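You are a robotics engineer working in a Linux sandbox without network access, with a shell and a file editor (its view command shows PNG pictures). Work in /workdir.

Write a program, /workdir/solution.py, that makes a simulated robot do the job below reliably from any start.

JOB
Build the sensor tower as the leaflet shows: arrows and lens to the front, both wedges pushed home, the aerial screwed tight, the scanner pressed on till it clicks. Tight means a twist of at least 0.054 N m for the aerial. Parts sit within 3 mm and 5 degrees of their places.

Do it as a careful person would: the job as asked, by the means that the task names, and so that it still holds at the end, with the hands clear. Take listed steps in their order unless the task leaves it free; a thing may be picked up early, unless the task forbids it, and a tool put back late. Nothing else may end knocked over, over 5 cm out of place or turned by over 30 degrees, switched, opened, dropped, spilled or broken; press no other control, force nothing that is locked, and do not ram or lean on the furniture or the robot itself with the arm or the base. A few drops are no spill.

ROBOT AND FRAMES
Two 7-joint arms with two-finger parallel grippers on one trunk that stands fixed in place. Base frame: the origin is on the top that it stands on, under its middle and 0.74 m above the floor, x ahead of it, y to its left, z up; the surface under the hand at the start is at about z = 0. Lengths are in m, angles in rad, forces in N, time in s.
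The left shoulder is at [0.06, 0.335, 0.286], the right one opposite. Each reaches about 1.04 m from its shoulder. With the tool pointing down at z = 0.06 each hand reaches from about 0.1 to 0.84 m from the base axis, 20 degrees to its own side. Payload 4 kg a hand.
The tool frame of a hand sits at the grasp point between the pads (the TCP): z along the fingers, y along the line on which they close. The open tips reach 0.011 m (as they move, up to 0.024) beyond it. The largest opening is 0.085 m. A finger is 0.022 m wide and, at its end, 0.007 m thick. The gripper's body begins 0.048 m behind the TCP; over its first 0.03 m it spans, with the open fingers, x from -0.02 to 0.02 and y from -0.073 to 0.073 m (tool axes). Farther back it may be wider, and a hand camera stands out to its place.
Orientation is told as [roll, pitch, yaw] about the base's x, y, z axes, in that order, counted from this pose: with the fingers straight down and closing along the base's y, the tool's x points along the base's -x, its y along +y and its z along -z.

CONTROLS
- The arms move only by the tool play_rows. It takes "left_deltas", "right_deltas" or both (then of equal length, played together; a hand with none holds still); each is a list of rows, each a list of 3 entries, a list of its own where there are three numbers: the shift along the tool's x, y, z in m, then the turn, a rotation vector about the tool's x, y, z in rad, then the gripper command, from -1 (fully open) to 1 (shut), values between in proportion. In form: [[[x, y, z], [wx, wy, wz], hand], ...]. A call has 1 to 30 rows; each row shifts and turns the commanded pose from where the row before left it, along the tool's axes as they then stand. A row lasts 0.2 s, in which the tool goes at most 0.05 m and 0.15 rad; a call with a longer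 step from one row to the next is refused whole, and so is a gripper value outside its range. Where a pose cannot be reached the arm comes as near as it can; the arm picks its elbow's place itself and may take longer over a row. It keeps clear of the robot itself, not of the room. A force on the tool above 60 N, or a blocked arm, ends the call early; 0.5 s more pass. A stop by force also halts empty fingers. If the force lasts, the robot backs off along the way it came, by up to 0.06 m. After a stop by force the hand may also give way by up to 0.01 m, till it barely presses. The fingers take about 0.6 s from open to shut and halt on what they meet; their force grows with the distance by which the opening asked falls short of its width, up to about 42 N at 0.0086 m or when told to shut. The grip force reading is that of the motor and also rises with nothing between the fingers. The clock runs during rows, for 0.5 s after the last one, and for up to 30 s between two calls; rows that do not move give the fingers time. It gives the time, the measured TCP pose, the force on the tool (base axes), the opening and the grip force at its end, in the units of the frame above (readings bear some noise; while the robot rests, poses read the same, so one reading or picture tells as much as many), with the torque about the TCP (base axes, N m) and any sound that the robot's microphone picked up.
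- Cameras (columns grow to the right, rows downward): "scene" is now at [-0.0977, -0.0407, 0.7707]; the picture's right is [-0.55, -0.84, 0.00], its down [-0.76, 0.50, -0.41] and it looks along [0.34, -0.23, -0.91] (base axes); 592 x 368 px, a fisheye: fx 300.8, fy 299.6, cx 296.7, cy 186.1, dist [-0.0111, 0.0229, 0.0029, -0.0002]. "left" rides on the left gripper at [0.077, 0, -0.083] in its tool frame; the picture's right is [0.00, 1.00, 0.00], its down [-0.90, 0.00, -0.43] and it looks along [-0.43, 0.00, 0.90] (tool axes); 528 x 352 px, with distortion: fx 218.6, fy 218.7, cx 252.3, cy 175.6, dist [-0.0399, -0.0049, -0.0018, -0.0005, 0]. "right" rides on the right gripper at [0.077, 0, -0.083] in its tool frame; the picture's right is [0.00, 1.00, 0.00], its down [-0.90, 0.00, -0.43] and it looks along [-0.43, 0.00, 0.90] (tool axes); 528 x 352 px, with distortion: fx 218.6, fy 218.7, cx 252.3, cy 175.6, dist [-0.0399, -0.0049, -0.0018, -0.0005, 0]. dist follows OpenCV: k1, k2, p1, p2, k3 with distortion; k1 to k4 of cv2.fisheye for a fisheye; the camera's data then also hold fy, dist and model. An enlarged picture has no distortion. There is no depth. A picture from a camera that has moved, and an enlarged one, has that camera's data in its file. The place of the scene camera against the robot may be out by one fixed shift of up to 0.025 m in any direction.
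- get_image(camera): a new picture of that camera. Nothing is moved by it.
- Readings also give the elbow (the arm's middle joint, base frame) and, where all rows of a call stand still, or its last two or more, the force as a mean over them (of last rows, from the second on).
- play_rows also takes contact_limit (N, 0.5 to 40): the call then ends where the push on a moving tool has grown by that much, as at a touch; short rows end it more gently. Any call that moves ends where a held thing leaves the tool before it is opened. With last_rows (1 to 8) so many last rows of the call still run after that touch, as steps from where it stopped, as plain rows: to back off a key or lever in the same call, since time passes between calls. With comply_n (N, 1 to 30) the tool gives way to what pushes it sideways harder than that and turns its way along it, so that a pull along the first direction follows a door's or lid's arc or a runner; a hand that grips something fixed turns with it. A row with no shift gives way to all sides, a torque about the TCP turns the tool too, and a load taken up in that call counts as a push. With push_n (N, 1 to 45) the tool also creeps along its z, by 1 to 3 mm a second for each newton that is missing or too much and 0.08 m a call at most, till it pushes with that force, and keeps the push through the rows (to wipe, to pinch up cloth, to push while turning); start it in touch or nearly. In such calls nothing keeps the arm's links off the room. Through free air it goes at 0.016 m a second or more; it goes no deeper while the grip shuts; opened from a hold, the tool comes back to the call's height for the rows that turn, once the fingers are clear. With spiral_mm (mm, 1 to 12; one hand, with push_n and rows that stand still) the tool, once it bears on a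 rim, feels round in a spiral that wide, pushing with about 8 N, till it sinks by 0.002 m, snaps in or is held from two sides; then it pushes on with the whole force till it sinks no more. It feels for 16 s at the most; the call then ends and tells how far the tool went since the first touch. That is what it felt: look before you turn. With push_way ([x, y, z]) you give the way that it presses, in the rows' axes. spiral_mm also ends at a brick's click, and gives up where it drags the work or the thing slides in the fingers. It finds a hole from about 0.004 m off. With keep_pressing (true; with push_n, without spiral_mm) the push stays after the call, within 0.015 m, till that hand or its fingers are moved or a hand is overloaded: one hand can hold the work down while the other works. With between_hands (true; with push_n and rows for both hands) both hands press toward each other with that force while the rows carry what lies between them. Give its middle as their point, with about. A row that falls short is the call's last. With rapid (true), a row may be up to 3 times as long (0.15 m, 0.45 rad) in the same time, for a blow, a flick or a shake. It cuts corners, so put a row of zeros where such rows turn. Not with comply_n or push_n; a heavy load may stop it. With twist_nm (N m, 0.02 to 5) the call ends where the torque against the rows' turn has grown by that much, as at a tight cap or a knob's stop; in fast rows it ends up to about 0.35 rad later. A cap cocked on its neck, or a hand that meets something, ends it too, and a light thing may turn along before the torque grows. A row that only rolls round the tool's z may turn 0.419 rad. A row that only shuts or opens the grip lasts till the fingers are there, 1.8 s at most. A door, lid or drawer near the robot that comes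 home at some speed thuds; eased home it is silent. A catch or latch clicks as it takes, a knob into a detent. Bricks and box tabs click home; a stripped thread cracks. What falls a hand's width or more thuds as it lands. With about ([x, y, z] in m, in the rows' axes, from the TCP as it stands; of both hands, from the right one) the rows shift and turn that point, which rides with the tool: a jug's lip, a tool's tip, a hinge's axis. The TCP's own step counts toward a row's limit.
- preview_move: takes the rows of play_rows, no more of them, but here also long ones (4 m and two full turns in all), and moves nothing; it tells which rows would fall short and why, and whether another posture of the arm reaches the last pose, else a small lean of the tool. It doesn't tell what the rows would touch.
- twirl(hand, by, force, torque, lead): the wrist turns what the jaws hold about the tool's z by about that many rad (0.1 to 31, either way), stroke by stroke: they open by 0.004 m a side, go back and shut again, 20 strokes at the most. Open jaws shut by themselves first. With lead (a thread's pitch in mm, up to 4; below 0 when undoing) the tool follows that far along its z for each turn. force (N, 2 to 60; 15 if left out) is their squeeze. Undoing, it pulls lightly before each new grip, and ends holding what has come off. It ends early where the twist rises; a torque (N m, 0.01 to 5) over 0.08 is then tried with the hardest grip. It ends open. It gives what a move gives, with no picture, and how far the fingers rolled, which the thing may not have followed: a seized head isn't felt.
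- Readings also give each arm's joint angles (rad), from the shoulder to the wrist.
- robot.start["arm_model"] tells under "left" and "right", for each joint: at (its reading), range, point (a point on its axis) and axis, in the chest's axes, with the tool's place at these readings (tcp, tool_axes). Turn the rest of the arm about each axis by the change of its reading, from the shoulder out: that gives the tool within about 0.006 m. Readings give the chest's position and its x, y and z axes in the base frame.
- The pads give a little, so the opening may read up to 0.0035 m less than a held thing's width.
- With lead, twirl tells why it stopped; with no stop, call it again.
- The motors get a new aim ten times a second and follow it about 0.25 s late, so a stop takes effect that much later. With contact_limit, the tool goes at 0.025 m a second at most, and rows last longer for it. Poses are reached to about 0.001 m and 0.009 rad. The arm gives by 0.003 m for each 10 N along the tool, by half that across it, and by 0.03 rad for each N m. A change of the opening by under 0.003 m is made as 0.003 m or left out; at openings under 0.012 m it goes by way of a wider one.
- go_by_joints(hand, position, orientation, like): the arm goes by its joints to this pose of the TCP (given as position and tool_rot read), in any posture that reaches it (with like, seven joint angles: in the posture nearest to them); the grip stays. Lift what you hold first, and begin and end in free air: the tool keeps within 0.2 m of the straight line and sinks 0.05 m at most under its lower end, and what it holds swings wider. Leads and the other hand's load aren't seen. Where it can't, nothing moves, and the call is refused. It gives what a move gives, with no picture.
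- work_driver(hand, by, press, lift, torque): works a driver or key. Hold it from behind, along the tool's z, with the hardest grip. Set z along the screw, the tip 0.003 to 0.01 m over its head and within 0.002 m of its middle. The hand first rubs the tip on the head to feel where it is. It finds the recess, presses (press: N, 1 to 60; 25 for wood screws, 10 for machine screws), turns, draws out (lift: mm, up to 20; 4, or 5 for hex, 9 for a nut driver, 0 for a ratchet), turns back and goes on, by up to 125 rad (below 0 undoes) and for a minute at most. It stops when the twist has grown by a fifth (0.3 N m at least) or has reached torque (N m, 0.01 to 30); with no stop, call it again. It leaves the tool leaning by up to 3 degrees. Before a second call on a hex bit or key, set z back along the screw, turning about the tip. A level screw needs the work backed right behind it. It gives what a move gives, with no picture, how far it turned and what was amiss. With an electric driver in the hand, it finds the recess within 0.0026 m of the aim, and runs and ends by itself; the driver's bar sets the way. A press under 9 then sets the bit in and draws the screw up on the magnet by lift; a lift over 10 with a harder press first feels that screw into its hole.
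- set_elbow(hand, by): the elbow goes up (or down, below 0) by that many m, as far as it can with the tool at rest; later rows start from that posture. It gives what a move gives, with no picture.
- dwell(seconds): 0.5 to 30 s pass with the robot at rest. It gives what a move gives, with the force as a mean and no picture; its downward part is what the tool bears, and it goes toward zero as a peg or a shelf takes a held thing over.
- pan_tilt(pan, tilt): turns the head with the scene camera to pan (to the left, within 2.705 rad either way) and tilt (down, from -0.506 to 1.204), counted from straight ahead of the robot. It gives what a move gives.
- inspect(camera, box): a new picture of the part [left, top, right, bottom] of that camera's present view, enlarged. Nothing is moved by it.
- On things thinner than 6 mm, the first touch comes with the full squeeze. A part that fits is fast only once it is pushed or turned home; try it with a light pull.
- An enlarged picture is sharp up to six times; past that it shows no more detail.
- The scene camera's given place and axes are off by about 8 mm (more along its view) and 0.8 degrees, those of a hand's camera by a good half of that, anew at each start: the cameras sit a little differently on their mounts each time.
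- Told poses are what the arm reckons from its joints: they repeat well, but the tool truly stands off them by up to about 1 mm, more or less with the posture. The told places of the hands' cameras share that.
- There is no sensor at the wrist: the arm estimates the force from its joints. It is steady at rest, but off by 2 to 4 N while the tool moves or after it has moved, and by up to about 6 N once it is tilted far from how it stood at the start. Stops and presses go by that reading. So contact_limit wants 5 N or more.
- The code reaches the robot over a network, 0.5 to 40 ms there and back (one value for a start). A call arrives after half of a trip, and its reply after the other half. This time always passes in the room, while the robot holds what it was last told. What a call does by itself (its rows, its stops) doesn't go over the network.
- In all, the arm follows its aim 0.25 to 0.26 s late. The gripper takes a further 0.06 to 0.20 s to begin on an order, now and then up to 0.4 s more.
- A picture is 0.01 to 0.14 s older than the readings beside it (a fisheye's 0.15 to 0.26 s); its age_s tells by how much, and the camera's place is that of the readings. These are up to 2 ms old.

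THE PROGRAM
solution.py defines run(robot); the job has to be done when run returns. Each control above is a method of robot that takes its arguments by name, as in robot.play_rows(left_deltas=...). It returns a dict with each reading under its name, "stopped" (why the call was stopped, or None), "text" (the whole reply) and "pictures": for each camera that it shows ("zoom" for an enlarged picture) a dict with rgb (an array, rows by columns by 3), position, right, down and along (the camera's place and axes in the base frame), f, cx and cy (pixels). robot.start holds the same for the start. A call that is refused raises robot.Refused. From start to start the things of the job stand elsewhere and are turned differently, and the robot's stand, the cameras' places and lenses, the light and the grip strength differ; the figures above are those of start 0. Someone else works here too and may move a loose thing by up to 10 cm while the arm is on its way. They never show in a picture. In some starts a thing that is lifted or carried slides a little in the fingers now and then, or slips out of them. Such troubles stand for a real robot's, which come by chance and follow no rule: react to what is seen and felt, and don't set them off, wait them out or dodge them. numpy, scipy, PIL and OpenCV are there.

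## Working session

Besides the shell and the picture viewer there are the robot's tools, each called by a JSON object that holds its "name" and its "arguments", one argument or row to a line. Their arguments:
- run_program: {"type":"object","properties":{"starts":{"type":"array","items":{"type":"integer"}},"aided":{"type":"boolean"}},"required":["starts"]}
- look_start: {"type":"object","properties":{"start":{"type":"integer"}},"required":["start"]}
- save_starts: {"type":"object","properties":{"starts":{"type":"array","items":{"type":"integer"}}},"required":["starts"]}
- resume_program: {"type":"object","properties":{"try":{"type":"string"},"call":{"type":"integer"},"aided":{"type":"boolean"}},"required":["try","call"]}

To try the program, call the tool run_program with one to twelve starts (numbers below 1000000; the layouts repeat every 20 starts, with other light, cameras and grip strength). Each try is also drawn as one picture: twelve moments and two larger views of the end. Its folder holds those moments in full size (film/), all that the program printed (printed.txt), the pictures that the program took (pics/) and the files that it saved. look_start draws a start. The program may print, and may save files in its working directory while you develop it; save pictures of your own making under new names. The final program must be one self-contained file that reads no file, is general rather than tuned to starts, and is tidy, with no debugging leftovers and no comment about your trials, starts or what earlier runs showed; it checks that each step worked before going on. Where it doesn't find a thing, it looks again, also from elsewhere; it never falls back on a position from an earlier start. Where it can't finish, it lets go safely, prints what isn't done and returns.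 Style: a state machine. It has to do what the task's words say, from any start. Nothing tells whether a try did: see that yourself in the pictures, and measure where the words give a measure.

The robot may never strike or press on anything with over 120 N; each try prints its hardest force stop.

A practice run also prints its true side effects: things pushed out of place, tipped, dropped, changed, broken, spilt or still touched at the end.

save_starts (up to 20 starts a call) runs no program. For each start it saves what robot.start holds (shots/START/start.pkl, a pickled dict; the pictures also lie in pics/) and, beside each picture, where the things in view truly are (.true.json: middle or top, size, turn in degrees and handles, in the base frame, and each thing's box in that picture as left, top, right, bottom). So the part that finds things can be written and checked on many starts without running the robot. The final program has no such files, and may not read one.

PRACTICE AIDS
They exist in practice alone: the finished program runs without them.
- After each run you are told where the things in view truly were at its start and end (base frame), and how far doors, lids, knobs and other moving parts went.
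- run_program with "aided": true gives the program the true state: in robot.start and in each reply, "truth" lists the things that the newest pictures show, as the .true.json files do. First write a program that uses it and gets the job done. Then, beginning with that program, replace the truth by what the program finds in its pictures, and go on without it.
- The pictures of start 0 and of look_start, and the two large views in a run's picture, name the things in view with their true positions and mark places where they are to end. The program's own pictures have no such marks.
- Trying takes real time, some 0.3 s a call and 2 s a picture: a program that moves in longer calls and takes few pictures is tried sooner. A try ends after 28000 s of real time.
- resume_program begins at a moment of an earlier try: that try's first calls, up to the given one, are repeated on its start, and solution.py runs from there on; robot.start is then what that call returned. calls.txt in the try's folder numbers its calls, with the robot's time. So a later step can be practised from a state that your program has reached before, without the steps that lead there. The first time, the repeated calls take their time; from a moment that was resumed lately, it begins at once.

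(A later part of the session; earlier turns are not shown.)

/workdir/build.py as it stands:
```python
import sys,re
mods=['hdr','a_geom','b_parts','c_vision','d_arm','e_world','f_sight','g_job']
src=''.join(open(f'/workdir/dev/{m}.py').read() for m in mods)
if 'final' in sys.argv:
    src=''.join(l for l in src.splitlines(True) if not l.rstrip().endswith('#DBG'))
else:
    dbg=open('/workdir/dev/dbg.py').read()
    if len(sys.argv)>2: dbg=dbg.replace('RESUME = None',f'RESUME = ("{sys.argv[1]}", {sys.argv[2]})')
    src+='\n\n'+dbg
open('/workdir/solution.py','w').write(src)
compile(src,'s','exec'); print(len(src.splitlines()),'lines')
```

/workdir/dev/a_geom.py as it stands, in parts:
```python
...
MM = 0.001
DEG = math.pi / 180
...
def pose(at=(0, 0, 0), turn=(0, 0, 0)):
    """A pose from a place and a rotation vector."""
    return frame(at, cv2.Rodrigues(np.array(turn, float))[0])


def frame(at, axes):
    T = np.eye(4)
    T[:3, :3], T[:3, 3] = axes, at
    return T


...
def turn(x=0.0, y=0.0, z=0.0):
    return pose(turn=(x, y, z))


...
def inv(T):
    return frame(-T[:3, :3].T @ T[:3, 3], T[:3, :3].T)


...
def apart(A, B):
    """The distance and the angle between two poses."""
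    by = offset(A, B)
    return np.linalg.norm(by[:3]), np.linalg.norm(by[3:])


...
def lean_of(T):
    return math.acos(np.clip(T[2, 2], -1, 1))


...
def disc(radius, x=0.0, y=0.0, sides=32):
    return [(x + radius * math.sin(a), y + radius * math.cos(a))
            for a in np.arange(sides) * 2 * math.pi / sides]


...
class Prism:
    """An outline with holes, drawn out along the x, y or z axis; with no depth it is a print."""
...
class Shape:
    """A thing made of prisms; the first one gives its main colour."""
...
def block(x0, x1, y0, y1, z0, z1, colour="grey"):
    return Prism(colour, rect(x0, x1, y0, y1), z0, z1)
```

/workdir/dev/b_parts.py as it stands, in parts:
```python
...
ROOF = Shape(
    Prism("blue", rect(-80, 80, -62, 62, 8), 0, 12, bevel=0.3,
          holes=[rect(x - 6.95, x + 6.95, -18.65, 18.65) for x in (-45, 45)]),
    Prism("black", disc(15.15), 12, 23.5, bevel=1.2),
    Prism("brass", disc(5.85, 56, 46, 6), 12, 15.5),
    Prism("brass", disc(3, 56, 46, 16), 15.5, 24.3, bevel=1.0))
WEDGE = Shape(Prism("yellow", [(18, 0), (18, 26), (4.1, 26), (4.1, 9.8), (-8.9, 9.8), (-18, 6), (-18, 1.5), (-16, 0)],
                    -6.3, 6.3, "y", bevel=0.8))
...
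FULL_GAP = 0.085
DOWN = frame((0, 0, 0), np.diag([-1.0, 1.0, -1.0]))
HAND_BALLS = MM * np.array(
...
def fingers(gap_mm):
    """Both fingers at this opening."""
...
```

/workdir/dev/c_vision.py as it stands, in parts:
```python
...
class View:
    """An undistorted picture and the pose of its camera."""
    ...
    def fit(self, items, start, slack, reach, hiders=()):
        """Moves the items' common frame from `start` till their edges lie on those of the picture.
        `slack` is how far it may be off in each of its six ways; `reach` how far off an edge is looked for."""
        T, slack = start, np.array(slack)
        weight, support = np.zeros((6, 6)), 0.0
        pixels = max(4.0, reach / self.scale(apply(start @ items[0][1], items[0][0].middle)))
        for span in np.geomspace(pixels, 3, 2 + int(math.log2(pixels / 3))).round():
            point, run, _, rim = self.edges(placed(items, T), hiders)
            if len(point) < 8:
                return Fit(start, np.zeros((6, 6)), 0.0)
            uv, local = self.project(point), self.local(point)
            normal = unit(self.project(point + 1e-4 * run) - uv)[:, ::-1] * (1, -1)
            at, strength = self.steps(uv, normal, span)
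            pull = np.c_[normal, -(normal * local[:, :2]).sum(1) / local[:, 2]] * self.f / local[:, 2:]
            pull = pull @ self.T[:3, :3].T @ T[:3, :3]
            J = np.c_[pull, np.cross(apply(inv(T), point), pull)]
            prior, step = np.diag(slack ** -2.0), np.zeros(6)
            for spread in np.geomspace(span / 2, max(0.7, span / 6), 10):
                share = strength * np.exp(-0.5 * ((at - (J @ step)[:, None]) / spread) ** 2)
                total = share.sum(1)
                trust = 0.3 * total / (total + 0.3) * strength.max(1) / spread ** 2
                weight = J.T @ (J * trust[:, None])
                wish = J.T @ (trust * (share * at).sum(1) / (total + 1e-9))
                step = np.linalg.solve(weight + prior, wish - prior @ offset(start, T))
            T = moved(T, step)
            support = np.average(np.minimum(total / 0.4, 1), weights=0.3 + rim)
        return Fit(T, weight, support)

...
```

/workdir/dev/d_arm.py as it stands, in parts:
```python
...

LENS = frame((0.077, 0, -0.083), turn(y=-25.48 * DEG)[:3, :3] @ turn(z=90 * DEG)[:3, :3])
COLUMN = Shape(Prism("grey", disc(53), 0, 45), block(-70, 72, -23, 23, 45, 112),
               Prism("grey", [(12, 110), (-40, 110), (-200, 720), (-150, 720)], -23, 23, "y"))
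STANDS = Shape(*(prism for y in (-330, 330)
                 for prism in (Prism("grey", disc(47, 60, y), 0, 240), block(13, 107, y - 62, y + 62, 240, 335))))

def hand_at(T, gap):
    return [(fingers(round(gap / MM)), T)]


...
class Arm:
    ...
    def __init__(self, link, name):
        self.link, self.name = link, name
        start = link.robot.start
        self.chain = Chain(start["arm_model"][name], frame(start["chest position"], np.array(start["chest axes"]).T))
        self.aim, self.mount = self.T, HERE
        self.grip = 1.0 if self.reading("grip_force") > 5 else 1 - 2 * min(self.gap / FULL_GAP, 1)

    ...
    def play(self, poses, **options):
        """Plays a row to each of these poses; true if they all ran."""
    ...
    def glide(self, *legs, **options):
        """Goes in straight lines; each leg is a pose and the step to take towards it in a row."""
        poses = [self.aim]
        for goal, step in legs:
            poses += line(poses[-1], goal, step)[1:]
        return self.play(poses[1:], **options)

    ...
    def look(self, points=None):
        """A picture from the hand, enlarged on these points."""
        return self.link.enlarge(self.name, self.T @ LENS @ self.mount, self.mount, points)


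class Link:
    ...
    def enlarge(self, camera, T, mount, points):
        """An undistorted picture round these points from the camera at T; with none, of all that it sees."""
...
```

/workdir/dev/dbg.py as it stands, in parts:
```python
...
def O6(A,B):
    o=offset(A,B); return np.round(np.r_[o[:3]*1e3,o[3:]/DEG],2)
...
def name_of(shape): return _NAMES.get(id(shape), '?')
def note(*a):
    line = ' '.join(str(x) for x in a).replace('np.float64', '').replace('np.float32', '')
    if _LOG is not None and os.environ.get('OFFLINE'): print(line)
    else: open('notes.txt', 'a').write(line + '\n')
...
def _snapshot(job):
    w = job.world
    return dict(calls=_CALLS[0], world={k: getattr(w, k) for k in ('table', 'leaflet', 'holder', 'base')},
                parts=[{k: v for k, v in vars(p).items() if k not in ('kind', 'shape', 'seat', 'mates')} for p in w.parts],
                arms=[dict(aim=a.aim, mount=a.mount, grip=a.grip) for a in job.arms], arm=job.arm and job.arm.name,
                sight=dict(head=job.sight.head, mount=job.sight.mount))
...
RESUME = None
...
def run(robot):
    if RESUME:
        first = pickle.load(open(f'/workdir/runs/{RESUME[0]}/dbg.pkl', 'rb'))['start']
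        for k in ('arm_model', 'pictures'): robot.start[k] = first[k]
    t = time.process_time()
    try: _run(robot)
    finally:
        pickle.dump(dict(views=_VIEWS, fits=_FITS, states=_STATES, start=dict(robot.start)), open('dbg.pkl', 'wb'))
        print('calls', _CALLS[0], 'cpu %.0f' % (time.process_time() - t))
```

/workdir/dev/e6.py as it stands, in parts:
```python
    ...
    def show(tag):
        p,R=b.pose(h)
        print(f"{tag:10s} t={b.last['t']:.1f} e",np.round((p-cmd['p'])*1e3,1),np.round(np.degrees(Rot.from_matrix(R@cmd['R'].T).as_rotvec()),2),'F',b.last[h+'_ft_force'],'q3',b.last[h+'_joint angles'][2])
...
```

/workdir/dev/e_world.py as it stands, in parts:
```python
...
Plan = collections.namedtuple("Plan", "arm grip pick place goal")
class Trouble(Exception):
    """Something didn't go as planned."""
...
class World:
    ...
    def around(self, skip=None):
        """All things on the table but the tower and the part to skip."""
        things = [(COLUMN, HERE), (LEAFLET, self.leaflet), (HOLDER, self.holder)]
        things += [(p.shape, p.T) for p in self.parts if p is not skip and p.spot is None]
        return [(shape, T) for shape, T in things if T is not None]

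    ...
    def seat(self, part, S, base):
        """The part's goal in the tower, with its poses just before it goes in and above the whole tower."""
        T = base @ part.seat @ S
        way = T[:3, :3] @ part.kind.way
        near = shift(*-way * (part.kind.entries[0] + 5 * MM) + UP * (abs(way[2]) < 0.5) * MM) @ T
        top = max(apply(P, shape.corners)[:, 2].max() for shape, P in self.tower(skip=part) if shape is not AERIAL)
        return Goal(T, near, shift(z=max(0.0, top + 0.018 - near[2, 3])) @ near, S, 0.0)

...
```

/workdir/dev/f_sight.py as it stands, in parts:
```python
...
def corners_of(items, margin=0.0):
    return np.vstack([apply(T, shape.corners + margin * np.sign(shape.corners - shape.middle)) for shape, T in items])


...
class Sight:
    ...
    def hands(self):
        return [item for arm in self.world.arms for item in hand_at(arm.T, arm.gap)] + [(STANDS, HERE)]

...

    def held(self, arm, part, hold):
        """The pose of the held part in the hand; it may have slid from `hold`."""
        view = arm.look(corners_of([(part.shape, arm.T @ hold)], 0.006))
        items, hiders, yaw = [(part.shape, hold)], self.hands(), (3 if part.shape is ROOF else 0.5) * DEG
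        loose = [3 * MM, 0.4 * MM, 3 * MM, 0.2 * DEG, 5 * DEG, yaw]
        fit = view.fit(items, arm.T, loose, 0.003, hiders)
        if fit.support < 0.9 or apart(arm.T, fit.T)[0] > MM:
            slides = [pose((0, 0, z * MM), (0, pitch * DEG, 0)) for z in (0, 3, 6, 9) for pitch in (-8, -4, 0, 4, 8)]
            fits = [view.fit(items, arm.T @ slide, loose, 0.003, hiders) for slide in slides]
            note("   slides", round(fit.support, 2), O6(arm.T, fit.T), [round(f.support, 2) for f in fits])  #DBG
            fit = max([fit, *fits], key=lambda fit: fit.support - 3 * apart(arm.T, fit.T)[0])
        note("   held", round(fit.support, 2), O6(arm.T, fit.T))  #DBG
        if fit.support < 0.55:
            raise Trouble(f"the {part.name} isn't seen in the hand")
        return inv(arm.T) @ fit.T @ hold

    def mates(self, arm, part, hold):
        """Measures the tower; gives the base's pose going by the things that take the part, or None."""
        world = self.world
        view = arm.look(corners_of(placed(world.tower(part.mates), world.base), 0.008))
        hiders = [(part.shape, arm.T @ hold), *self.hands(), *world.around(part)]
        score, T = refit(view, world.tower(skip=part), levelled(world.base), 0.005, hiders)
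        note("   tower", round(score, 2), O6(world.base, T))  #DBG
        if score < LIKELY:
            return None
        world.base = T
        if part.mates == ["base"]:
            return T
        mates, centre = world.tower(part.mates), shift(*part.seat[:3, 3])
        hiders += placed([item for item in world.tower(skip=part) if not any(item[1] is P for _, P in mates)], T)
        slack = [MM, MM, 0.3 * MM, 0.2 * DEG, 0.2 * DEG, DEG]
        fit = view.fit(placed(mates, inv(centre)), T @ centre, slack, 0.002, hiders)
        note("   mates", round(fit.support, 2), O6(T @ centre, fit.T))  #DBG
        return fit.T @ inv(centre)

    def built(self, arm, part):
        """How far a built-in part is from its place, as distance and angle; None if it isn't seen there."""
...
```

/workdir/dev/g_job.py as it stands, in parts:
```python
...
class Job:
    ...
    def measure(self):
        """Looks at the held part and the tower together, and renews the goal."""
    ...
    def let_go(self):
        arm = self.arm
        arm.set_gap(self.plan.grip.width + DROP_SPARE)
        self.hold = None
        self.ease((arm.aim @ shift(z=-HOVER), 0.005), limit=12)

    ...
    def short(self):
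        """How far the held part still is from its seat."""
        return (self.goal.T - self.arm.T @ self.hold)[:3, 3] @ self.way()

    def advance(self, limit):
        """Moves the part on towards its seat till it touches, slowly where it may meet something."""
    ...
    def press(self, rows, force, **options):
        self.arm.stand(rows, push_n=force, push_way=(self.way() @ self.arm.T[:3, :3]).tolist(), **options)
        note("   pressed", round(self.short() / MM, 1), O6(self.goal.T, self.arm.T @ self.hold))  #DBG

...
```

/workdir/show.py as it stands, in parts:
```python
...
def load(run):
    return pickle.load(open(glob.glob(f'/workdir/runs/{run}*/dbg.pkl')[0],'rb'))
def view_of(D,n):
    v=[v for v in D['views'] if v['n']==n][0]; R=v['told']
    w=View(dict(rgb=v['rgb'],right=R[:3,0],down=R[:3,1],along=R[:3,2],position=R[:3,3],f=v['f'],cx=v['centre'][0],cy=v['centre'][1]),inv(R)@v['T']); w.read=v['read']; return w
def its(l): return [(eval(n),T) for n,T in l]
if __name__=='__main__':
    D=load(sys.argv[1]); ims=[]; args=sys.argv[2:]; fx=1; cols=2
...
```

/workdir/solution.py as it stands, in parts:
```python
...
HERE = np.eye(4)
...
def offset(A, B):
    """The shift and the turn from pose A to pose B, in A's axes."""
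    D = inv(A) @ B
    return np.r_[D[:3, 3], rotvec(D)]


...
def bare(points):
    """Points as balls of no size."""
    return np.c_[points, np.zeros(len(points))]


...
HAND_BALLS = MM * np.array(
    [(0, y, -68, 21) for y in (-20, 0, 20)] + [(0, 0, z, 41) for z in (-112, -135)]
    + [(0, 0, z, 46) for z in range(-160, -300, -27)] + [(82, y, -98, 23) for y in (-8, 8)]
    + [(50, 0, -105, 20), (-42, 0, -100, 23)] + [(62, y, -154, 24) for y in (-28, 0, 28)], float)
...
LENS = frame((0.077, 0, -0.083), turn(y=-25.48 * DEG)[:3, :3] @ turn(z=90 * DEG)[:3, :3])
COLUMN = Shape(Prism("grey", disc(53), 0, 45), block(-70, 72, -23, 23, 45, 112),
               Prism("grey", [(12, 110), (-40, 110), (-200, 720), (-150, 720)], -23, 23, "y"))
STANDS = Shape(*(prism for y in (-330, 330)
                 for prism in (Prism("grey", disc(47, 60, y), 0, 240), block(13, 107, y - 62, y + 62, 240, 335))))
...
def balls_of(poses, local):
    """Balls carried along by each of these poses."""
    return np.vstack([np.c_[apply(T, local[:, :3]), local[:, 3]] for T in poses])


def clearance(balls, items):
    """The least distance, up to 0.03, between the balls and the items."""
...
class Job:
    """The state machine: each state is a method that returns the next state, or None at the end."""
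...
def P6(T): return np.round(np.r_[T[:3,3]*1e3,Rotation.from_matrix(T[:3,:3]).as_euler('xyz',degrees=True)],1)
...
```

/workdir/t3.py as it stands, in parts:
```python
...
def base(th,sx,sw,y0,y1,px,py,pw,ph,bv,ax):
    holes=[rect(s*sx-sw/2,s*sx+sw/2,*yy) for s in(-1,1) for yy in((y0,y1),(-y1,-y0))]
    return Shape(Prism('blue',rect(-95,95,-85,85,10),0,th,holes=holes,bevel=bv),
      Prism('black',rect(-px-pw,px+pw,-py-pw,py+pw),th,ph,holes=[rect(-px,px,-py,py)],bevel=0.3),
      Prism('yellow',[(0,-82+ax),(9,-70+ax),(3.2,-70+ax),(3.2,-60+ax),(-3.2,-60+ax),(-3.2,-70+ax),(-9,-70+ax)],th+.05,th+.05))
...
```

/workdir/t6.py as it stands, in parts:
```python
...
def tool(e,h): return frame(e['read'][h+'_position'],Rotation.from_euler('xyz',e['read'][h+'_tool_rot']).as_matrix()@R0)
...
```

View /workdir/m.png

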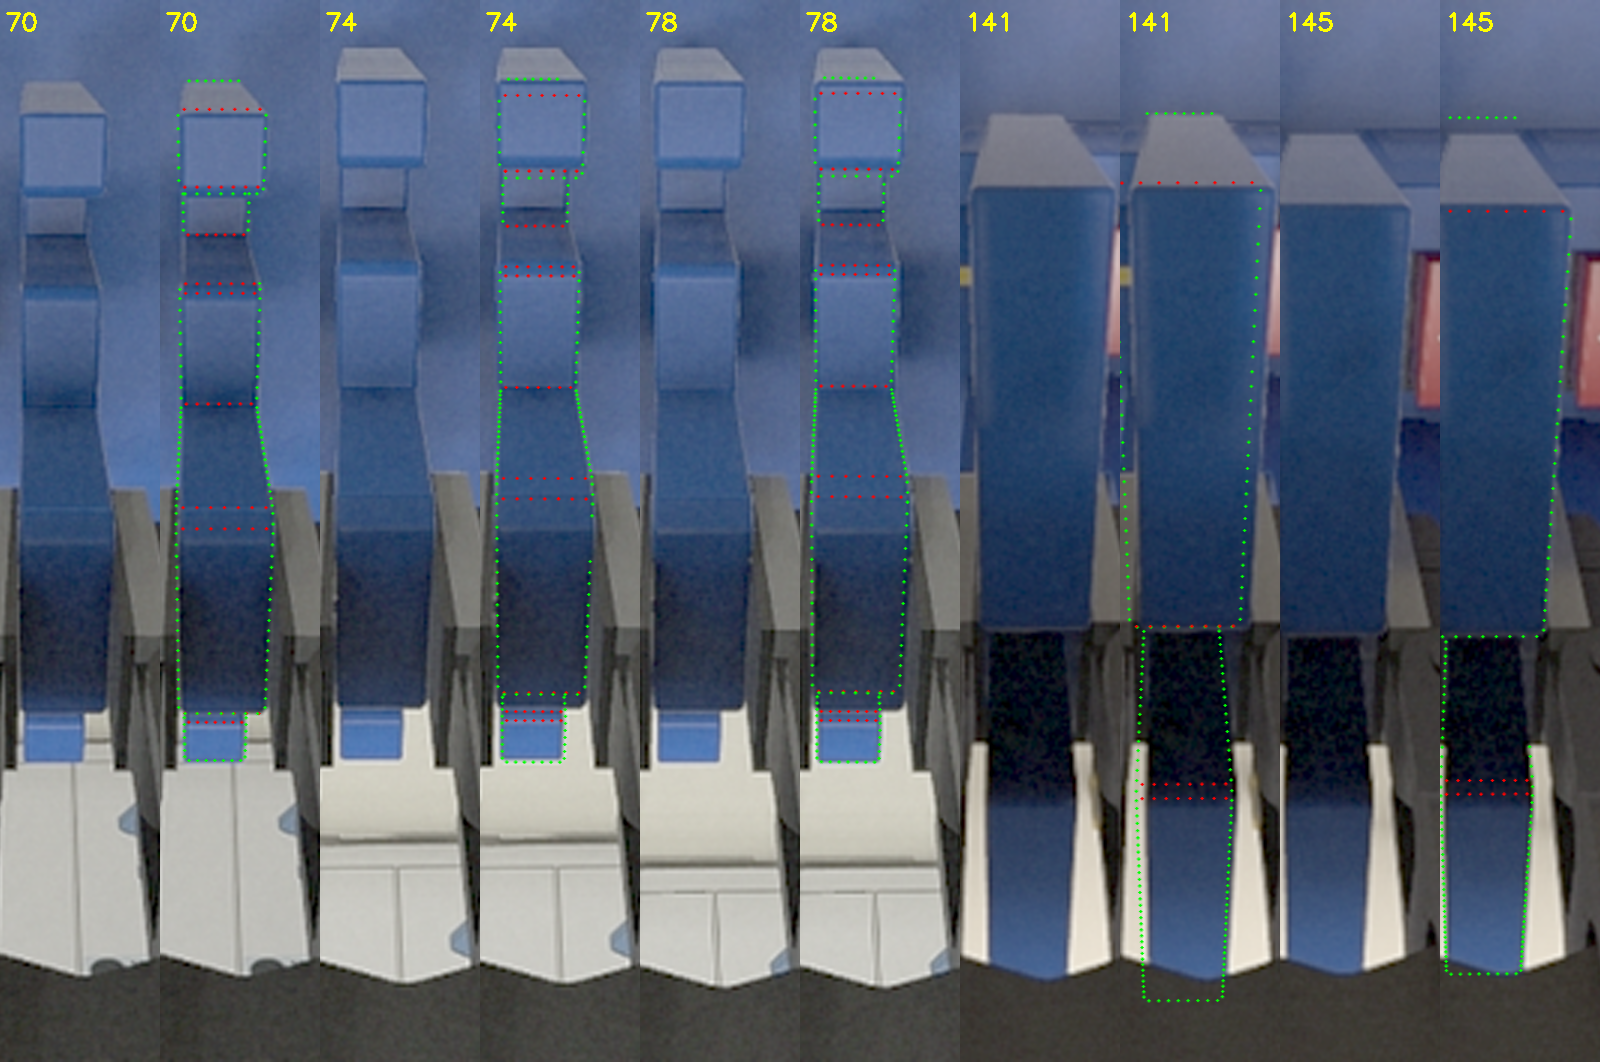

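```bash
cd /workdir; python - <<'E'
s=open('dev/c_vision.py').read()
s=s.replace("support = np.average(np.minimum(total / 0.4, 1), weights=0.3 + rim)","support = np.average(np.minimum(total / 0.4, 1), weights=(0.3 + rim) * np.linalg.norm(J * slack, axis=1))")
open('dev/c_vision.py','w').write(s)
s=open('dev/d_arm.py').read()
s=s.replace("return [(fingers(round(gap / MM)), T)]","return [(fingers(round(gap / MM)), T), (PALM, T)]")
open('dev/d_arm.py','w').write(s)
s=open('dev/b_parts.py').read()
s=s.replace("DOWN = frame(","PALM = Shape(block(-21, 21, -32, 32, -78, -47))\nDOWN = frame(")
open('dev/b_parts.py','w').write(s)
E
cat > th.py <<'E'
exec(open('/workdir/show.py').read().replace("__name__=='__main__'","0"))
def cases(run):
    D=load(run); out=[]; last=None
    for line_ in open(glob.glob(f'/workdir/runs/{run}*/notes.txt')[0]):
        if line_.startswith('== grasp'): last=None
        if ' view ' in line_: n=int(line_.split()[0][1:])
        if line_.startswith('   held'):
            f=[f for f in D['fits'] if f['n']==n][0]
            if last is None: last=its(f['items'])[0]
            hid=its(f['hiders']); hid=hid+[(PALM,f['start'])]
            out.append((n,view_of(D,n),last[0],last[1],f['start'],hid))
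    return out
E
cat > t11.py <<'E'
exec(open('/workdir/th.py').read())
for run in sys.argv[1:]:
  for n,v,shape,hold,T,hid in cases(run):
    items=[(shape,hold)]
    loose=[3*MM,1*MM,3*MM,.2*DEG,5*DEG,(3 if shape is ROOF else .5)*DEG]
    slides=[pose((x*MM,0,z*MM),(0,p*DEG,0)) for z in (0,3,6,9) for p in (0,-8,-4,4,8) for x in (0,)]
    fits=[v.fit(items,T@s,loose,.003,hid) for s in slides]
    b=max(fits,key=lambda f:f.support)
    t=v.fit(items,T,[.3*MM,1*MM,.3*MM,.2*DEG,.3*DEG,loose[5]],.002,hid)
    print(n,name_of(shape)[:5].ljust(5),'tight %.2f'%t.support,O6(T,t.T)[[0,1,2,4]],'first %.2f'%fits[0].support,O6(T,fits[0].T)[[0,2,4]],'best %.2f'%b.support,O6(T,b.T)[[0,2,4]])
E
python t11.py 012_start3 012_start0
```

```text
48 GYRO  tight 0.90 [ 0.62  0.19  0.1  -0.11] first 0.91 [ 0.29 -0.23  1.22] best 0.94 [ 0.9   0.15 -0.88]
52 GYRO  tight 0.87 [ 0.57  0.1  -0.38  1.02] first 0.91 [ 0.65 -0.62  1.28] best 0.93 [ 1.27 -0.06 -1.16]
70 WALL  tight 0.91 [-0.17  0.14  0.07 -0.08] first 0.90 [-0.81  0.03  0.35] best 0.90 [-0.81  0.03  0.35]
74 WALL  tight 0.91 [0.04 0.02 0.16 0.06] first 0.92 [-0.1   0.42  0.11] best 0.92 [-0.1   0.42  0.11]
78 WALL  tight 0.90 [-0.1   0.31  0.15  0.02] first 0.93 [-0.37  0.49  0.11] best 0.93 [-0.37  0.49  0.11]
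96 WALL  tight 0.94 [-0.12  0.04  0.02 -0.07] first 0.92 [-0.5   0.12  0.09] best 0.92 [-0.5   0.12  0.09]
100 WALL  tight 0.96 [ 0.18 -0.01  0.12  0.19] first 0.94 [0.28 0.36 0.22] best 0.94 [0.28 0.36 0.22]
117 REAR  tight 0.93 [-0.18  0.67  0.03  0.01] first 0.97 [-0.39  1.14  0.15] best 0.97 [-0.47  1.73  0.19]
121 REAR  tight 0.93 [-0.23  0.92  0.03  0.04] first 0.97 [-0.48  1.26  0.21] best 0.99 [-0.61  2.19  0.21]
141 FRONT tight 0.95 [-0.24  1.1  -0.29  0.08] first 0.94 [-0.2  -0.61 -0.01] best 0.94 [-0.23 -0.67 -0.11]
145 FRONT tight 0.89 [ 0.14  1.23 -0.16 -0.01] first 0.90 [ 0.29 -0.59 -0.12] best 0.90 [ 0.29 -0.59 -0.12]
149 FRONT tight 0.92 [ 0.02  1.43 -0.05 -0.  ] first 0.89 [ 0.1  -0.72 -0.19] best 0.89 [ 0.1  -0.72 -0.19]
154 FRONT tight 0.92 [-0.15  1.33 -0.34  0.1 ] first 0.93 [-0.02 -0.8  -0.  ] best 0.93 [-0.04 -0.76  0.  ]
173 CAMER tight 0.75 [-0.25  0.19 -0.11  0.21] first 0.84 [-1.41  0.09  1.96] best 0.85 [-1.41  0.09  1.98]
177 CAMER tight 0.85 [-0.11  0.24 -0.5  -0.16] first 0.86 [-1.42 -0.41  1.9 ] best 0.89 [ 0.28 -0.78 -0.59]
195 ROOF  tight 0.97 [-0.13  0.28 -0.28 -0.09] first 0.98 [-0.08 -0.45 -0.17] best 0.98 [-0.08 -0.43 -0.16]
199 ROOF  tight 0.93 [-0.25 -0.22 -0.19 -0.09] first 0.94 [-0.28 -0.28 -0.09] best 0.98 [-0.26 -0.26 -0.09]
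218 WEDGE tight 0.95 [0.42 1.38 0.11 0.13] first 0.97 [ 1.34 -0.54 -0.25] best 0.98 [ 1.23 -0.36 -0.32]
222 WEDGE tight 0.88 [0.22 1.7  0.19 0.26] first 0.98 [-0.86  1.2   2.4 ] best 0.99 [-1.    1.38  2.39]
48 GYRO  tight 0.76 [ 0.37  0.72  1.57 -0.99] first 0.93 [ 0.17  2.1  -1.73] best 0.94 [ 0.16  2.11 -1.73]
52 GYRO  tight 0.80 [ 0.15  0.75  1.56 -1.14] first 0.96 [-0.04  2.   -1.63] best 0.96 [-0.04  2.   -1.63]
70 WALL  tight 0.93 [0.21 0.35 0.11 0.04] first 0.93 [ 0.37  0.13 -0.07] best 0.93 [ 0.37  0.13 -0.07]
74 WALL  tight 0.85 [0.22 0.36 0.1  0.08] first 0.89 [ 0.49  0.18 -0.12] best 0.89 [ 0.43  0.25 -0.08]
92 WALL  tight 0.93 [-0.    0.63 -0.07  0.04] first 0.93 [ 0.03 -0.29  0.12] best 0.93 [-0.01 -0.2   0.14]
96 WALL  tight 0.94 [-0.03  0.29 -0.04 -0.04] first 0.92 [ 0.18 -0.33 -0.29] best 0.92 [ 0.18 -0.33 -0.29]
114 REAR  tight 0.91 [-0.31  0.34 -0.04  0.02] first 0.93 [-0.52  0.26  0.09] best 0.94 [-1.39  1.27  0.86]
118 REAR  tight 0.88 [-0.15  0.13  0.    0.02] first 0.91 [-0.37  0.97  0.14] best 0.93 [0.03 1.17 1.83]
137 FRONT tight 0.98 [-0.    0.   -0.3   0.15] first 0.97 [-0.37 -0.21  0.85] best 0.97 [-0.37 -0.21  0.85]
141 FRONT tight 0.97 [ 0.01 -0.   -0.2   0.01] first 0.96 [-0.4  -0.12  0.6 ] best 0.96 [-0.4  -0.12  0.6 ]
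161 CAMER tight 0.73 [-0.05 -0.02 -0.08 -0.35] first 0.85 [ 0.05 -0.1  -0.55] best 0.85 [ 0.04 -0.07 -0.55]
165 CAMER tight 0.80 [-0.06  0.41 -0.4  -0.32] first 0.85 [ 0.35 -0.6  -0.87] best 0.85 [ 0.38 -0.6  -0.92]
169 CAMER tight 0.64 [-0.23  0.07  1.43  0.31] first 0.73 [ 0.01  2.48 -1.34] best 0.73 [ 0.01  2.48 -1.34]
186 ROOF  tight 0.92 [-0.16  0.19  0.23 -0.13] first 0.94 [-0.16  0.4  -0.25] best 0.94 [-0.17  0.44 -0.26]
190 ROOF  tight 0.91 [-0.05 -0.07  0.33 -0.05] first 0.93 [-0.04  0.61 -0.22] best 0.94 [-0.09  0.62 -0.18]
208 WEDGE tight 0.84 [ 0.06  1.29 -0.08 -0.03] first 0.96 [ 1.23 -1.33  0.07] best 0.96 [ 1.23 -1.33  0.07]
212 WEDGE tight 0.92 [ 0.2   1.2  -0.17 -0.1 ] first 0.96 [ 0.89 -0.91 -0.12] best 0.97 [-1.68  0.75  2.71]
```

```bash
cd /workdir; cat > bx.py <<'E'
# build an experiment: python bx.py RUN CALL file.py  (file defines exp(job))
import sys,subprocess
subprocess.run(['python','/workdir/build.py'])
s=open('/workdir/solution.py').read()
s+='\n'+open(sys.argv[3]).read()+f'''
def run(robot):
    D=pickle.load(open('/workdir/runs/{sys.argv[1]}/dbg.pkl','rb'))
    robot.start['pictures']=D['start']['pictures']
    job=Job(robot)
    st=[s for s in D['states'] if s['calls']<={sys.argv[2]}][-1]
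    vars(job.world).update(st['world']); vars(job.sight).update(st['sight']); _CALLS[0]={sys.argv[2]}
    for p, d in zip(job.world.parts, st['parts']): vars(p).update(d)
    for a, d in zip(job.arms, st['arms']): a.mount=d['mount']; a.lens=d.get('lens',LENS)
    job.arm = {{a.name: a for a in job.arms}}.get(st['arm'])
    try: exp(job)
    finally: pickle.dump(dict(views=_VIEWS, fits=_FITS, states=_STATES, start=D['start']), open('dbg.pkl', 'wb'))
'''
open('/workdir/solution.py','w').write(s)
E
cat > dev/x1.py <<'E'
def exp(job):
    w=job.world; a=job.arms[1]; R=job.link.robot
    def pv(a,T):
        o=offset(a.T,T); r=R.preview_move(**{a.name+'_deltas':[[o[:3].tolist(),o[3:].tolist(),a.grip]]})
        balls=balls_of([T],np.vstack([bare(fingers(28).wire),HAND_BALLS]))
        print(P6(T),round(clearance(balls,[(STANDS,HERE)])*1e3),round(clearance(balls,[(COLUMN,HERE)])*1e3),r['text'][:300])
        return r
    print(P6(a.T),a.q)
    for x in (0.19,0.18,0.17,0.16):
        r=pv(a,frame((x,.36,.135),a.T[:3,:3]))
    print({k:v for k,v in r.items() if k!='text'})
    pv(a,frame((.17,.385,.07),a.T[:3,:3]))
    for x in (0.16,0.14,0.12,0.1):
        pv(a,frame((x,-.01,.03),a.T[:3,:3]))
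E
python bx.py 012_start1 133 dev/x1.py
```

```text
1737 lines
```

{"name": "resume_program", "arguments": {
  "try": "012_start1",
  "call": 133
}}

```text
start 1: the program ran to its end; ended at 253 s after 9 calls; force stops 0; side effects: none; picture: runs/013_start1/film.png
truly, at the start (base frame, m): tower base middle [0.251, 0.091, 0.011], turned -102.0 degrees; gyro module middle [0.0, 0.116, 0.011], turned 135.0 degrees; tabbed side wall middle [0.269, 0.354, 0.07], turned -94.0 degrees; tabbed side wall middle [0.319, 0.351, 0.07], turned -94.0 degrees; notched front panel middle [0.169, 0.361, 0.047], turned -94.0 degrees; windowed rear panel middle [0.219, 0.358, 0.047], turned -94.0 degrees; camera middle [0.087, -0.083, 0.015], turned 111.0 degrees; roof plate middle [0.253, -0.118, 0.012], turned -91.0 degrees; wedge middle [0.217, -0.293, 0.013], turned -88.0 degrees; wedge middle [0.346, -0.202, 0.013], turned -80.0 degrees; laser scanner middle [0.082, 0.103, 0.024], turned -77.0 degrees; aerial middle [0.287, 0.261, 0.055], turned -94.0 degrees; leaflet middle [0.478, 0.017, 0.133], turned -92.0 degrees; panel holder middle [0.243, 0.341, 0.017], turned -94.0 degrees
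truly, at the end (base frame, m): tower base middle [0.251, 0.091, 0.011], turned -102.0 degrees; gyro module middle [0.25, 0.091, 0.028], turned -103.0 degrees; tabbed side wall middle [0.241, 0.047, 0.063], turned 168.0 degrees; tabbed side wall middle [0.26, 0.135, 0.063], turned 168.0 degrees; notched front panel middle [0.169, 0.361, 0.047], turned -94.0 degrees; windowed rear panel middle [0.295, 0.081, 0.052], turned -102.0 degrees; camera middle [0.087, -0.083, 0.015], turned 111.0 degrees; roof plate middle [0.253, -0.118, 0.012], turned -91.0 degrees; wedge middle [0.217, -0.293, 0.013], turned -88.0 degrees; wedge middle [0.346, -0.202, 0.013], turned -80.0 degrees; laser scanner middle [0.082, 0.103, 0.024], turned -77.0 degrees; aerial middle [0.287, 0.261, 0.055], turned -94.0 degrees; panel holder middle [0.243, 0.341, 0.017], turned -94.0 degrees; leaflet middle [0.478, 0.017, 0.133], turned -92.0 degrees
[ 199.7  338.5  137.9 -179.8    0.2   84.2] [ 1.35  1.09 -0.04  0.6   0.04  1.46  0.09]
[ 190.   360.   135.  -179.8    0.2   84.2] 21 30 every row is in reach
[ 180.   360.   135.  -179.8    0.2   84.2] 11 30 every row is in reach
[ 170.   360.   135.  -179.8    0.2   84.2] 2 30 right hand would fall short: row 1 (row 1: the arm would meet the robot's body; short by 0.014 m and 0.0 rad; no clear posture reaches the last pose from here; it does with the tool turned by [0.209, 0.157, 0.0] rad about the base axes)
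[ 160.   360.   135.  -179.8    0.2   84.2] -7 30 right hand would fall short: row 1 (row 1: the arm would meet the robot's body; short by 0.025 m and 0.0 rad; no clear posture reaches the last pose from here; it does with the tool turned by [0.401, 0.332, 0.0] rad about the base axes)
{'stopped': None, 'right hand would fall short': "row 1 (row 1: the arm would meet the robot's body; short by 0.025 m and 0.0 rad; no clear posture reaches the last pose from here; it does with the tool turned by [0.401, 0.332, 0.0] rad about the base axes)", 'pictures': {}}
[ 170.   385.    70.  -179.8    0.2   84.2] 16 30 every row is in reach
[ 160.   -10.    30.  -179.8    0.2   84.2] 30 23 every row is in reach
[ 140.   -10.    30.  -179.8    0.2   84.2] 30 3 every row is in reach
[ 120.   -10.    30.  -179.8    0.2   84.2] 30 -14 every row is in reach
[ 100.   -10.    30.  -179.8    0.2   84.2] 30 -22 every row is in reach
```

```bash
cd /workdir; python - <<'E'
s=open('dev/d_arm.py').read()
s=s.replace('''STANDS = Shape(*(prism for y in (-330, 330)
                 for prism in (Prism("grey", disc(47, 60, y), 0, 240), block(13, 107, y - 62, y + 62, 240, 335))))''','''STANDS = Shape(*(prism for y in (-330, 330)  # with the margin that the robot keeps from itself
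                 for prism in (Prism("grey", disc(60, 60, y), 0, 230), block(0, 120, y - 75, y + 75, 230, 345))))''')
s=s.replace('''LENS = frame((0.077, 0, -0.083), turn(y=-25.48 * DEG)[:3, :3] @ turn(z=90 * DEG)[:3, :3])
''','')
s=s.replace('''        self.aim, self.mount = self.T, HERE
''','''        self.aim, self.lens, self.mount = self.T, inv(self.T) @ View(start["pictures"][name]).told, HERE
''')
s=s.replace('''        """A picture from the hand, enlarged on these points."""
        return self.link.enlarge(self.name, self.T @ LENS @ self.mount, self.mount, points)''','''        """A picture from the hand, enlarged on these points, and the tool's pose in it."""
        view = self.link.enlarge(self.name, self.T @ self.lens @ self.mount, self.mount, points)
        view.tool = view.told @ inv(self.lens)
        return view''')
open('dev/d_arm.py','w').write(s)
s=open('dev/e_world.py').read()
s=s.replace("T @ LENS","T @ arm.lens")
open('dev/e_world.py','w').write(s)
s=open('dev/f_sight.py').read()
a=s.index('    def held('); b=s.index('    def mates(')
s=s[:a]+'''    def held(self, arm, part, hold):
        """The pose of the held part in the hand. It is taken to have slid from `hold` only if that shows clearly."""
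        view = arm.look(corners_of([(part.shape, arm.T @ hold)], 0.006))
        items, hiders, down = [(part.shape, hold)], hand_at(view.tool, arm.gap), -view.tool[2, :3]

        def fit(fall, pitch, play):
            start = view.tool @ pose(down * fall * MM, (0, pitch * DEG, 0))
            slack = np.array([play[0], 1.5, play[1], 0.2, play[2], 3 if part.shape is ROOF else 0.4])
            found = view.fit(items, start, slack * np.repeat([MM, DEG], 3), 0.003, hiders)
            return view.fit(items, found.T, np.array([30, 10, 30, 0.1, 30, 1]) * 1e-7, MM, hiders)

        guesses = [(fit(0, 0, (0.15, 0.15, 0.15)), 0.0)]
        if guesses[0][0].support < 0.92:
            guesses += [(fit(fall, 0, (0.3, 2, 0.5)), 0.05) for fall in (0, 3, 6, 9, 12)]
            guesses += [(fit(fall, pitch, (3, 3, 5)), 0.15) for fall in (0, 4, 8) for pitch in (-10, -5, 0, 5, 10)]
            for part_ in (guesses[:1], guesses[1:6], guesses[6:]):  #DBG
                f = max(part_, key=lambda g: g[0].support)[0]  #DBG
                note("      guess", round(f.support, 2), O6(view.tool, f.T))  #DBG
        found = max(guesses, key=lambda guess: guess[0].support - guess[1])[0]
        note("   held", round(found.support, 2), O6(view.tool, found.T))  #DBG
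        if found.support < 0.5:
            raise Trouble(f"the {part.name} isn't seen in the hand")
        return inv(view.tool) @ found.T @ hold

'''+s[b:]
s=s.replace("hiders = [(part.shape, arm.T @ hold), *self.hands(), *world.around(part)]","hiders = [(part.shape, view.tool @ hold), *self.hands(), *world.around(part)]")
open('dev/f_sight.py','w').write(s)
s=open('bx.py').read()
s=s.replace("; a.lens=d.get('lens',LENS)","; a.lens=inv(frame(D['start'][a.name+'_position'],Rotation.from_euler('xyz',D['start'][a.name+'_tool_rot']).as_matrix())@DOWN)@View(D['start']['pictures'][a.name]).told")
open('bx.py','w').write(s)
s=open('dev/dbg.py').read()
s=s.replace("dict(aim=a.aim, mount=a.mount, grip=a.grip)","dict(aim=a.aim, mount=a.mount, grip=a.grip, lens=a.lens)")
s=s.replace("start=dict(robot.start))","start=first)").replace("""    if RESUME:
        first =""","""    first = dict(robot.start)
    if RESUME:
        first =""")
open('dev/dbg.py','w').write(s)
E
cat > dev/x2.py <<'E'
def exp(job):
    w=job.world; a=job.arm=job.arms[1]; R=job.link.robot
    job.part=p=w.parts[7]; p.T=None
    g=[g for g in p.kind.grips if lean_of(g.T@DOWN)<.01]
    g=min(g,key=lambda g:apart(w.base@p.seat@g.T,a.T)[1])
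    job.plan=Plan(a,g,None,None,None); job.hold=inv(g.T); job.goal=w.seat(p,HERE,w.base)
    job.measure(); job.measure()
    a.glide((job.goal.near @ inv(job.hold), 0.002))
    for k in range(3):
        job.advance(6); job.measure(); note('short',job.short())
    job.press(5,8); job.measure(); note('short',job.short())
    job.press(5,14); job.measure(); note('short',job.short())
    p.spot=p.seat
    job.let_go(); job.sight.built(a,p)
    a.look(corners_of([(WEDGE,w.base@p.seat)],0.015))
E
python bx.py 012_start0 214 dev/x2.py
```

```text
1747 lines
```

{"name": "resume_program", "arguments": {
  "try": "012_start0",
  "call": 214
}}

```text
start 0: the program crashed; ended at 375 s after 0 calls; force stops 0; side effects: tw key a is still touched; picture: runs/014_start0/film.png
truly, at the start (base frame, m): tower base middle [0.229, -0.056, 0.011], turned -177.0 degrees; gyro module middle [0.167, -0.197, 0.011], turned 52.0 degrees; tabbed side wall middle [0.375, 0.195, 0.07], turned -90.0 degrees; tabbed side wall middle [0.425, 0.195, 0.07], turned -90.0 degrees; notched front panel middle [0.275, 0.195, 0.047], turned -90.0 degrees; windowed rear panel middle [0.325, 0.195, 0.047], turned -90.0 degrees; camera middle [0.406, -0.02, 0.015], turned -122.0 degrees; roof plate middle [0.405, -0.272, 0.012], turned -88.0 degrees; wedge middle [0.294, -0.314, 0.013], turned -118.0 degrees; wedge middle [0.328, -0.436, 0.013], turned -97.0 degrees; laser scanner middle [0.189, 0.128, 0.024], turned -82.0 degrees; aerial middle [0.4, 0.103, 0.055], turned -90.0 degrees; leaflet middle [0.584, -0.055, 0.133], turned -90.0 degrees; panel holder middle [0.35, 0.18, 0.017], turned -90.0 degrees
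truly, at the end (base frame, m): tower base middle [0.229, -0.054, 0.011], turned -177.0 degrees; gyro module middle [0.229, -0.054, 0.028], turned -177.0 degrees; tabbed side wall middle [0.184, -0.057, 0.063], turned -87.0 degrees; tabbed side wall middle [0.274, -0.052, 0.063], turned -87.0 degrees; notched front panel middle [0.227, -0.01, 0.052], turned -177.0 degrees; windowed rear panel middle [0.232, -0.1, 0.052], turned -177.0 degrees; camera middle [0.226, -0.005, 0.071], turned -177.0 degrees; roof plate middle [0.229, -0.055, 0.099], turned -177.0 degrees; wedge middle [0.304, -0.051, 0.114], turned 3.0 degrees; wedge middle [0.328, -0.436, 0.013], turned -97.0 degrees; laser scanner middle [0.189, 0.128, 0.024], turned -82.0 degrees; aerial middle [0.399, 0.103, 0.055], turned -90.0 degrees; leaflet middle [0.584, -0.055, 0.133], turned -90.0 degrees; panel holder middle [0.349, 0.18, 0.017], turned -90.0 degrees
Traceback (most recent call last):
  File "solution.py", line 1774, in run
    try: exp(job)
         ~~~^^^^^
  File "solution.py", line 1755, in exp
    job.measure(); job.measure()
    ~~~~~~~~~~~^^
  File "solution.py", line 1493, in measure
    self.check_hold()
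    ~~~~~~~~~~~~~~~^^
  File "solution.py", line 1488, in check_hold
    raise Trouble(f"the {self.part.name} isn't in the fingers")
<run_path>.Trouble: the left wedge isn't in the fingers
```

```bash
cd /workdir; cut -c1-300 runs/014_start0/notes.txt
```

```text
cut: runs/014_start0/notes.txt: No such file or directory
```

```bash
cd /workdir; tail -4 runs/012_start0/notes.txt | cut -c1-200; sed -i 's/a=job.arm=job.arms\[1\]/a=job.arm=max(job.arms,key=lambda a:a.reading("grip_force"))/' dev/x2.py; python bx.py 012_start0 214 dev/x2.py
```

```text
   tower 1.75 [ 0.4  -0.29 -0.09 -0.06  0.01 -0.04]
   mates 0.96 [ 0.01  0.28  0.   -0.07 -0.01 -0.31]
      #214 t=374.9 play_rows left 1  p=[321.2 -49.9 132.4] F=[-0.2, -0.3, 0.2] gap=0.0129 gf=41.8   
      error [-0.36  0.38  0.27 -0.04  0.01 -0.26]
1747 lines
```

{"name": "resume_program", "arguments": {
  "try": "012_start0",
  "call": 214
}}

```text
start 0: the program crashed; ended at 389 s after 20 calls; force stops 0; side effects: tw key a is still touched; picture: runs/015_start0/film.png
truly, at the start (base frame, m): tower base middle [0.229, -0.056, 0.011], turned -177.0 degrees; gyro module middle [0.167, -0.197, 0.011], turned 52.0 degrees; tabbed side wall middle [0.375, 0.195, 0.07], turned -90.0 degrees; tabbed side wall middle [0.425, 0.195, 0.07], turned -90.0 degrees; notched front panel middle [0.275, 0.195, 0.047], turned -90.0 degrees; windowed rear panel middle [0.325, 0.195, 0.047], turned -90.0 degrees; camera middle [0.406, -0.02, 0.015], turned -122.0 degrees; roof plate middle [0.405, -0.272, 0.012], turned -88.0 degrees; wedge middle [0.294, -0.314, 0.013], turned -118.0 degrees; wedge middle [0.328, -0.436, 0.013], turned -97.0 degrees; laser scanner middle [0.189, 0.128, 0.024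], turned -82.0 degrees; aerial middle [0.4, 0.103, 0.055], turned -90.0 degrees; leaflet middle [0.584, -0.055, 0.133], turned -90.0 degrees; panel holder middle [0.35, 0.18, 0.017], turned -90.0 degrees
truly, at the end (base frame, m): tower base middle [0.205, -0.056, 0.011], turned -177.0 degrees; tabbed side wall middle [0.158, -0.058, 0.063], turned -87.0 degrees; tabbed side wall middle [0.248, -0.054, 0.063], turned -87.0 degrees; notched front panel middle [0.202, -0.011, 0.052], turned -177.0 degrees; windowed rear panel middle [0.206, -0.101, 0.052], turned -177.0 degrees; roof plate middle [0.202, -0.056, 0.099], turned -177.0 degrees; wedge middle [0.249, -0.053, 0.113], turned 3.0 degrees; wedge middle [0.328, -0.436, 0.013], turned -97.0 degrees; laser scanner middle [0.189, 0.128, 0.024], turned -82.0 degrees; aerial middle [0.399, 0.103, 0.055], turned -90.0 degrees; panel holder middle [0.349, 0.18, 0.017], turned -90.0 degrees; leaflet middle [0.584, -0.055, 0.133], turned -90.0 degrees
Traceback (most recent call last):
  File "solution.py", line 1774, in run
    try: exp(job)
         ~~~^^^^^
  File "solution.py", line 1760, in exp
    job.press(5,14); job.measure(); note('short',job.short())
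                     ~~~~~~~~~~~^^
  File "solution.py", line 1497, in measure
    raise Trouble("the tower isn't where it was")
<run_path>.Trouble: the tower isn't where it was
```

```bash
cd /workdir; cut -c1-300 runs/015_start0/notes.txt | sed "s/'push_way': [^]]*]//"
```

```text
      #215 view left f=632
      guess 0.83 [-0.18 -0.19 -0.21 -0.08 -0.09 -0.12]
      guess 0.85 [ 0.07 -0.2  -0.61 -0.11  0.   -0.24]
      guess 0.93 [-2.11  0.59  0.81  0.05  2.6  -0.05]
   held 0.83 [-0.18 -0.19 -0.21 -0.08 -0.09 -0.12]
      #216 view left f=410
   tower 1.77 [ 0.57  0.18  0.56 -0.15 -0.06 -0.35]
   mates 0.97 [ 0.    0.06  0.02  0.01  0.01 -0.12]
      #217 view left f=630
      guess 0.85 [-0.   -0.02 -0.01 -0.11 -0.04 -0.19]
      guess 0.85 [ 0.03 -0.02  0.03 -0.11 -0.14 -0.19]
      guess 0.86 [ 0.08 -0.02  0.03 -0.12 -0.22 -0.19]
   held 0.85 [-0.   -0.02 -0.01 -0.11 -0.04 -0.19]
      #218 view left f=410
   tower 1.74 [-0.    0.12  0.19  0.07 -0.08  0.2 ]
   mates 0.93 [ 0.1  -0.36  0.02  0.15 -0.02  0.15]
      #219 t=378.1 play_rows left 9  p=[319.7 -49.9 132. ] F=[-0.4, -0.8, -1.5] gap=0.0129 gf=41.9   
      error [ 0.36  0.2  -0.76 -0.17 -0.2   0.32]
      #220 t=383.0 play_rows left 22 {'contact_limit': 6} p=[289.7 -50.6 131.6] F=[0.2, 1.4, -1.4] gap=0.0129 gf=42.0   
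      error [ 0.71 -0.8  -0.33 -0.17 -0.08  0.32]
   advanced -2.6 [-2.58  0.8   1.36 -0.17  0.09 -0.32]
      #221 view left f=630
      guess 0.74 [-0.05 -0.04 -0.12 -0.08  0.03  0.19]
      guess 0.74 [ 0.08 -0.04 -0.46 -0.08  0.34  0.2 ]
      guess 0.81 [  1.63   0.8    1.17   0.16 -10.36  -0.1 ]
   held 0.74 [-0.05 -0.04 -0.12 -0.08  0.03  0.19]
      #222 view left f=362
   tower 1.74 [1.45 0.04 0.92 0.06 0.07 0.02]
   mates 0.83 [-1.24  0.01 -0.01  0.    0.14 -0.05]
short -0.002380669924638248
      #223 t=384.2 play_rows left 1 {'contact_limit': 6} p=[289.5 -50.7 131.6] F=[1.2, 1.5, -1.3] gap=0.0129 gf=41.6   
      error [ 1.13 -0.71 -0.33 -0.17 -0.08  0.27]
   advanced -2.6 [-2.59  1.02  0.51 -0.34  0.28 -0.27]
      #224 view left f=632
      guess 0.78 [ 0.03 -0.01 -0.04 -0.03  0.03  0.18]
      guess 0.78 [ 0.17 -0.01 -0.29 -0.04  0.17  0.12]
      guess 0.89 [-1.5  -0.    0.44 -0.03  2.66  0.03]
   held 0.78 [ 0.03 -0.01 -0.04 -0.03  0.03  0.18]
      #225 view left f=360
   tower 1.75 [-0.    0.04 -0.02  0.02  0.09 -0.03]
   mates 0.83 [-1.46  0.07 -0.09  0.01  0.07 -0.11]
short -0.002609407920913321
      #226 t=385.3 play_rows left 1 {'contact_limit': 6} p=[289.5 -50.6 131.6] F=[1.1, 1.4, -1.3] gap=0.0129 gf=41.8   
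      error [ 1.52 -0.81 -0.33 -0.17 -0.08  0.27]
   advanced -2.6 [-2.6   1.25  0.58 -0.34  0.28 -0.35]
      #227 view left f=628
      guess 0.73 [ 0.01  0.02 -0.06 -0.01  0.07  0.03]
      guess 0.74 [ 0.04  0.02 -0.28 -0.    0.5   0.05]
      guess 0.87 [-1.35  0.03  0.43  0.01  2.53 -0.1 ]
   held 0.73 [ 0.01  0.02 -0.06 -0.01  0.07  0.03]
      #228 view left f=360
   tower 1.73 [-0.05  0.03  0.    0.02  0.02  0.01]
   mates 0.7 [ 0.71 -0.71 -0.01 -0.03 -0.09 -0.73]
short -0.0004055854637844175
      #229 t=387.3 play_rows left 5 {'push_n': 8, } p=[280.7 -50.8 131.8] F=[2.7, -1.3, 0.6] gap=0.0129 gf=42.0   
      error [0. 0. 0. 0. 0. 0.]
   pressed -9.1 [-9.08  0.64  0.65 -0.25 -0.16  0.34]
      #230 view left f=628
      guess 0.7 [ 0.   -0.02 -0.06 -0.02  0.07  0.02]
      guess 0.76 [ 0.09  0.9  -0.38  0.07  0.57 -0.16]
      guess 0.94 [-1.49  0.81  0.58  0.08  2.54 -0.11]
   held 0.94 [-1.49  0.81  0.58  0.08  2.54 -0.11]
      #231 view left f=350
   tower 1.2 [ 0.23 -0.24 -1.07 -0.07 -0.16 -0.22]
   mates 0.0 [0. 0. 0. 0. 0. 0.]
short -0.00993818501430682
      #232 t=389.2 play_rows left 5 {'push_n': 14, } p=[264.6 -52.4 131.8] F=[3.3, -2.0, 0.3] gap=0.0129 gf=42.1   
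      error [0. 0. 0. 0. 0. 0.]
   pressed -26.2 [-26.16  -0.15   0.58  -0.32  -2.65  -0.12]
      #233 view left f=639
   held 0.93 [-0.03  0.04 -0.02  0.08  0.   -0.04]
      #234 view left f=333
   tower 0.75 [-2.84  0.27  0.7   0.09  0.08 -0.29]
```

```bash
cd /workdir; python show.py 015 218 222 228 233:- ; ls runs/015_start0/film pics; grep -l -i leaflet dev/e*.py
```

```text
pics:

runs/015_start0/film:
00_374s.png
01_374s.png
02_374s.png
03_374s.png
04_374s.png
05_374s.png
06_389s.png
07_389s.png
08_389s.png
09_389s.png
10_389s.png
11_389s.png
dev/e6.py
dev/e_world.py
```

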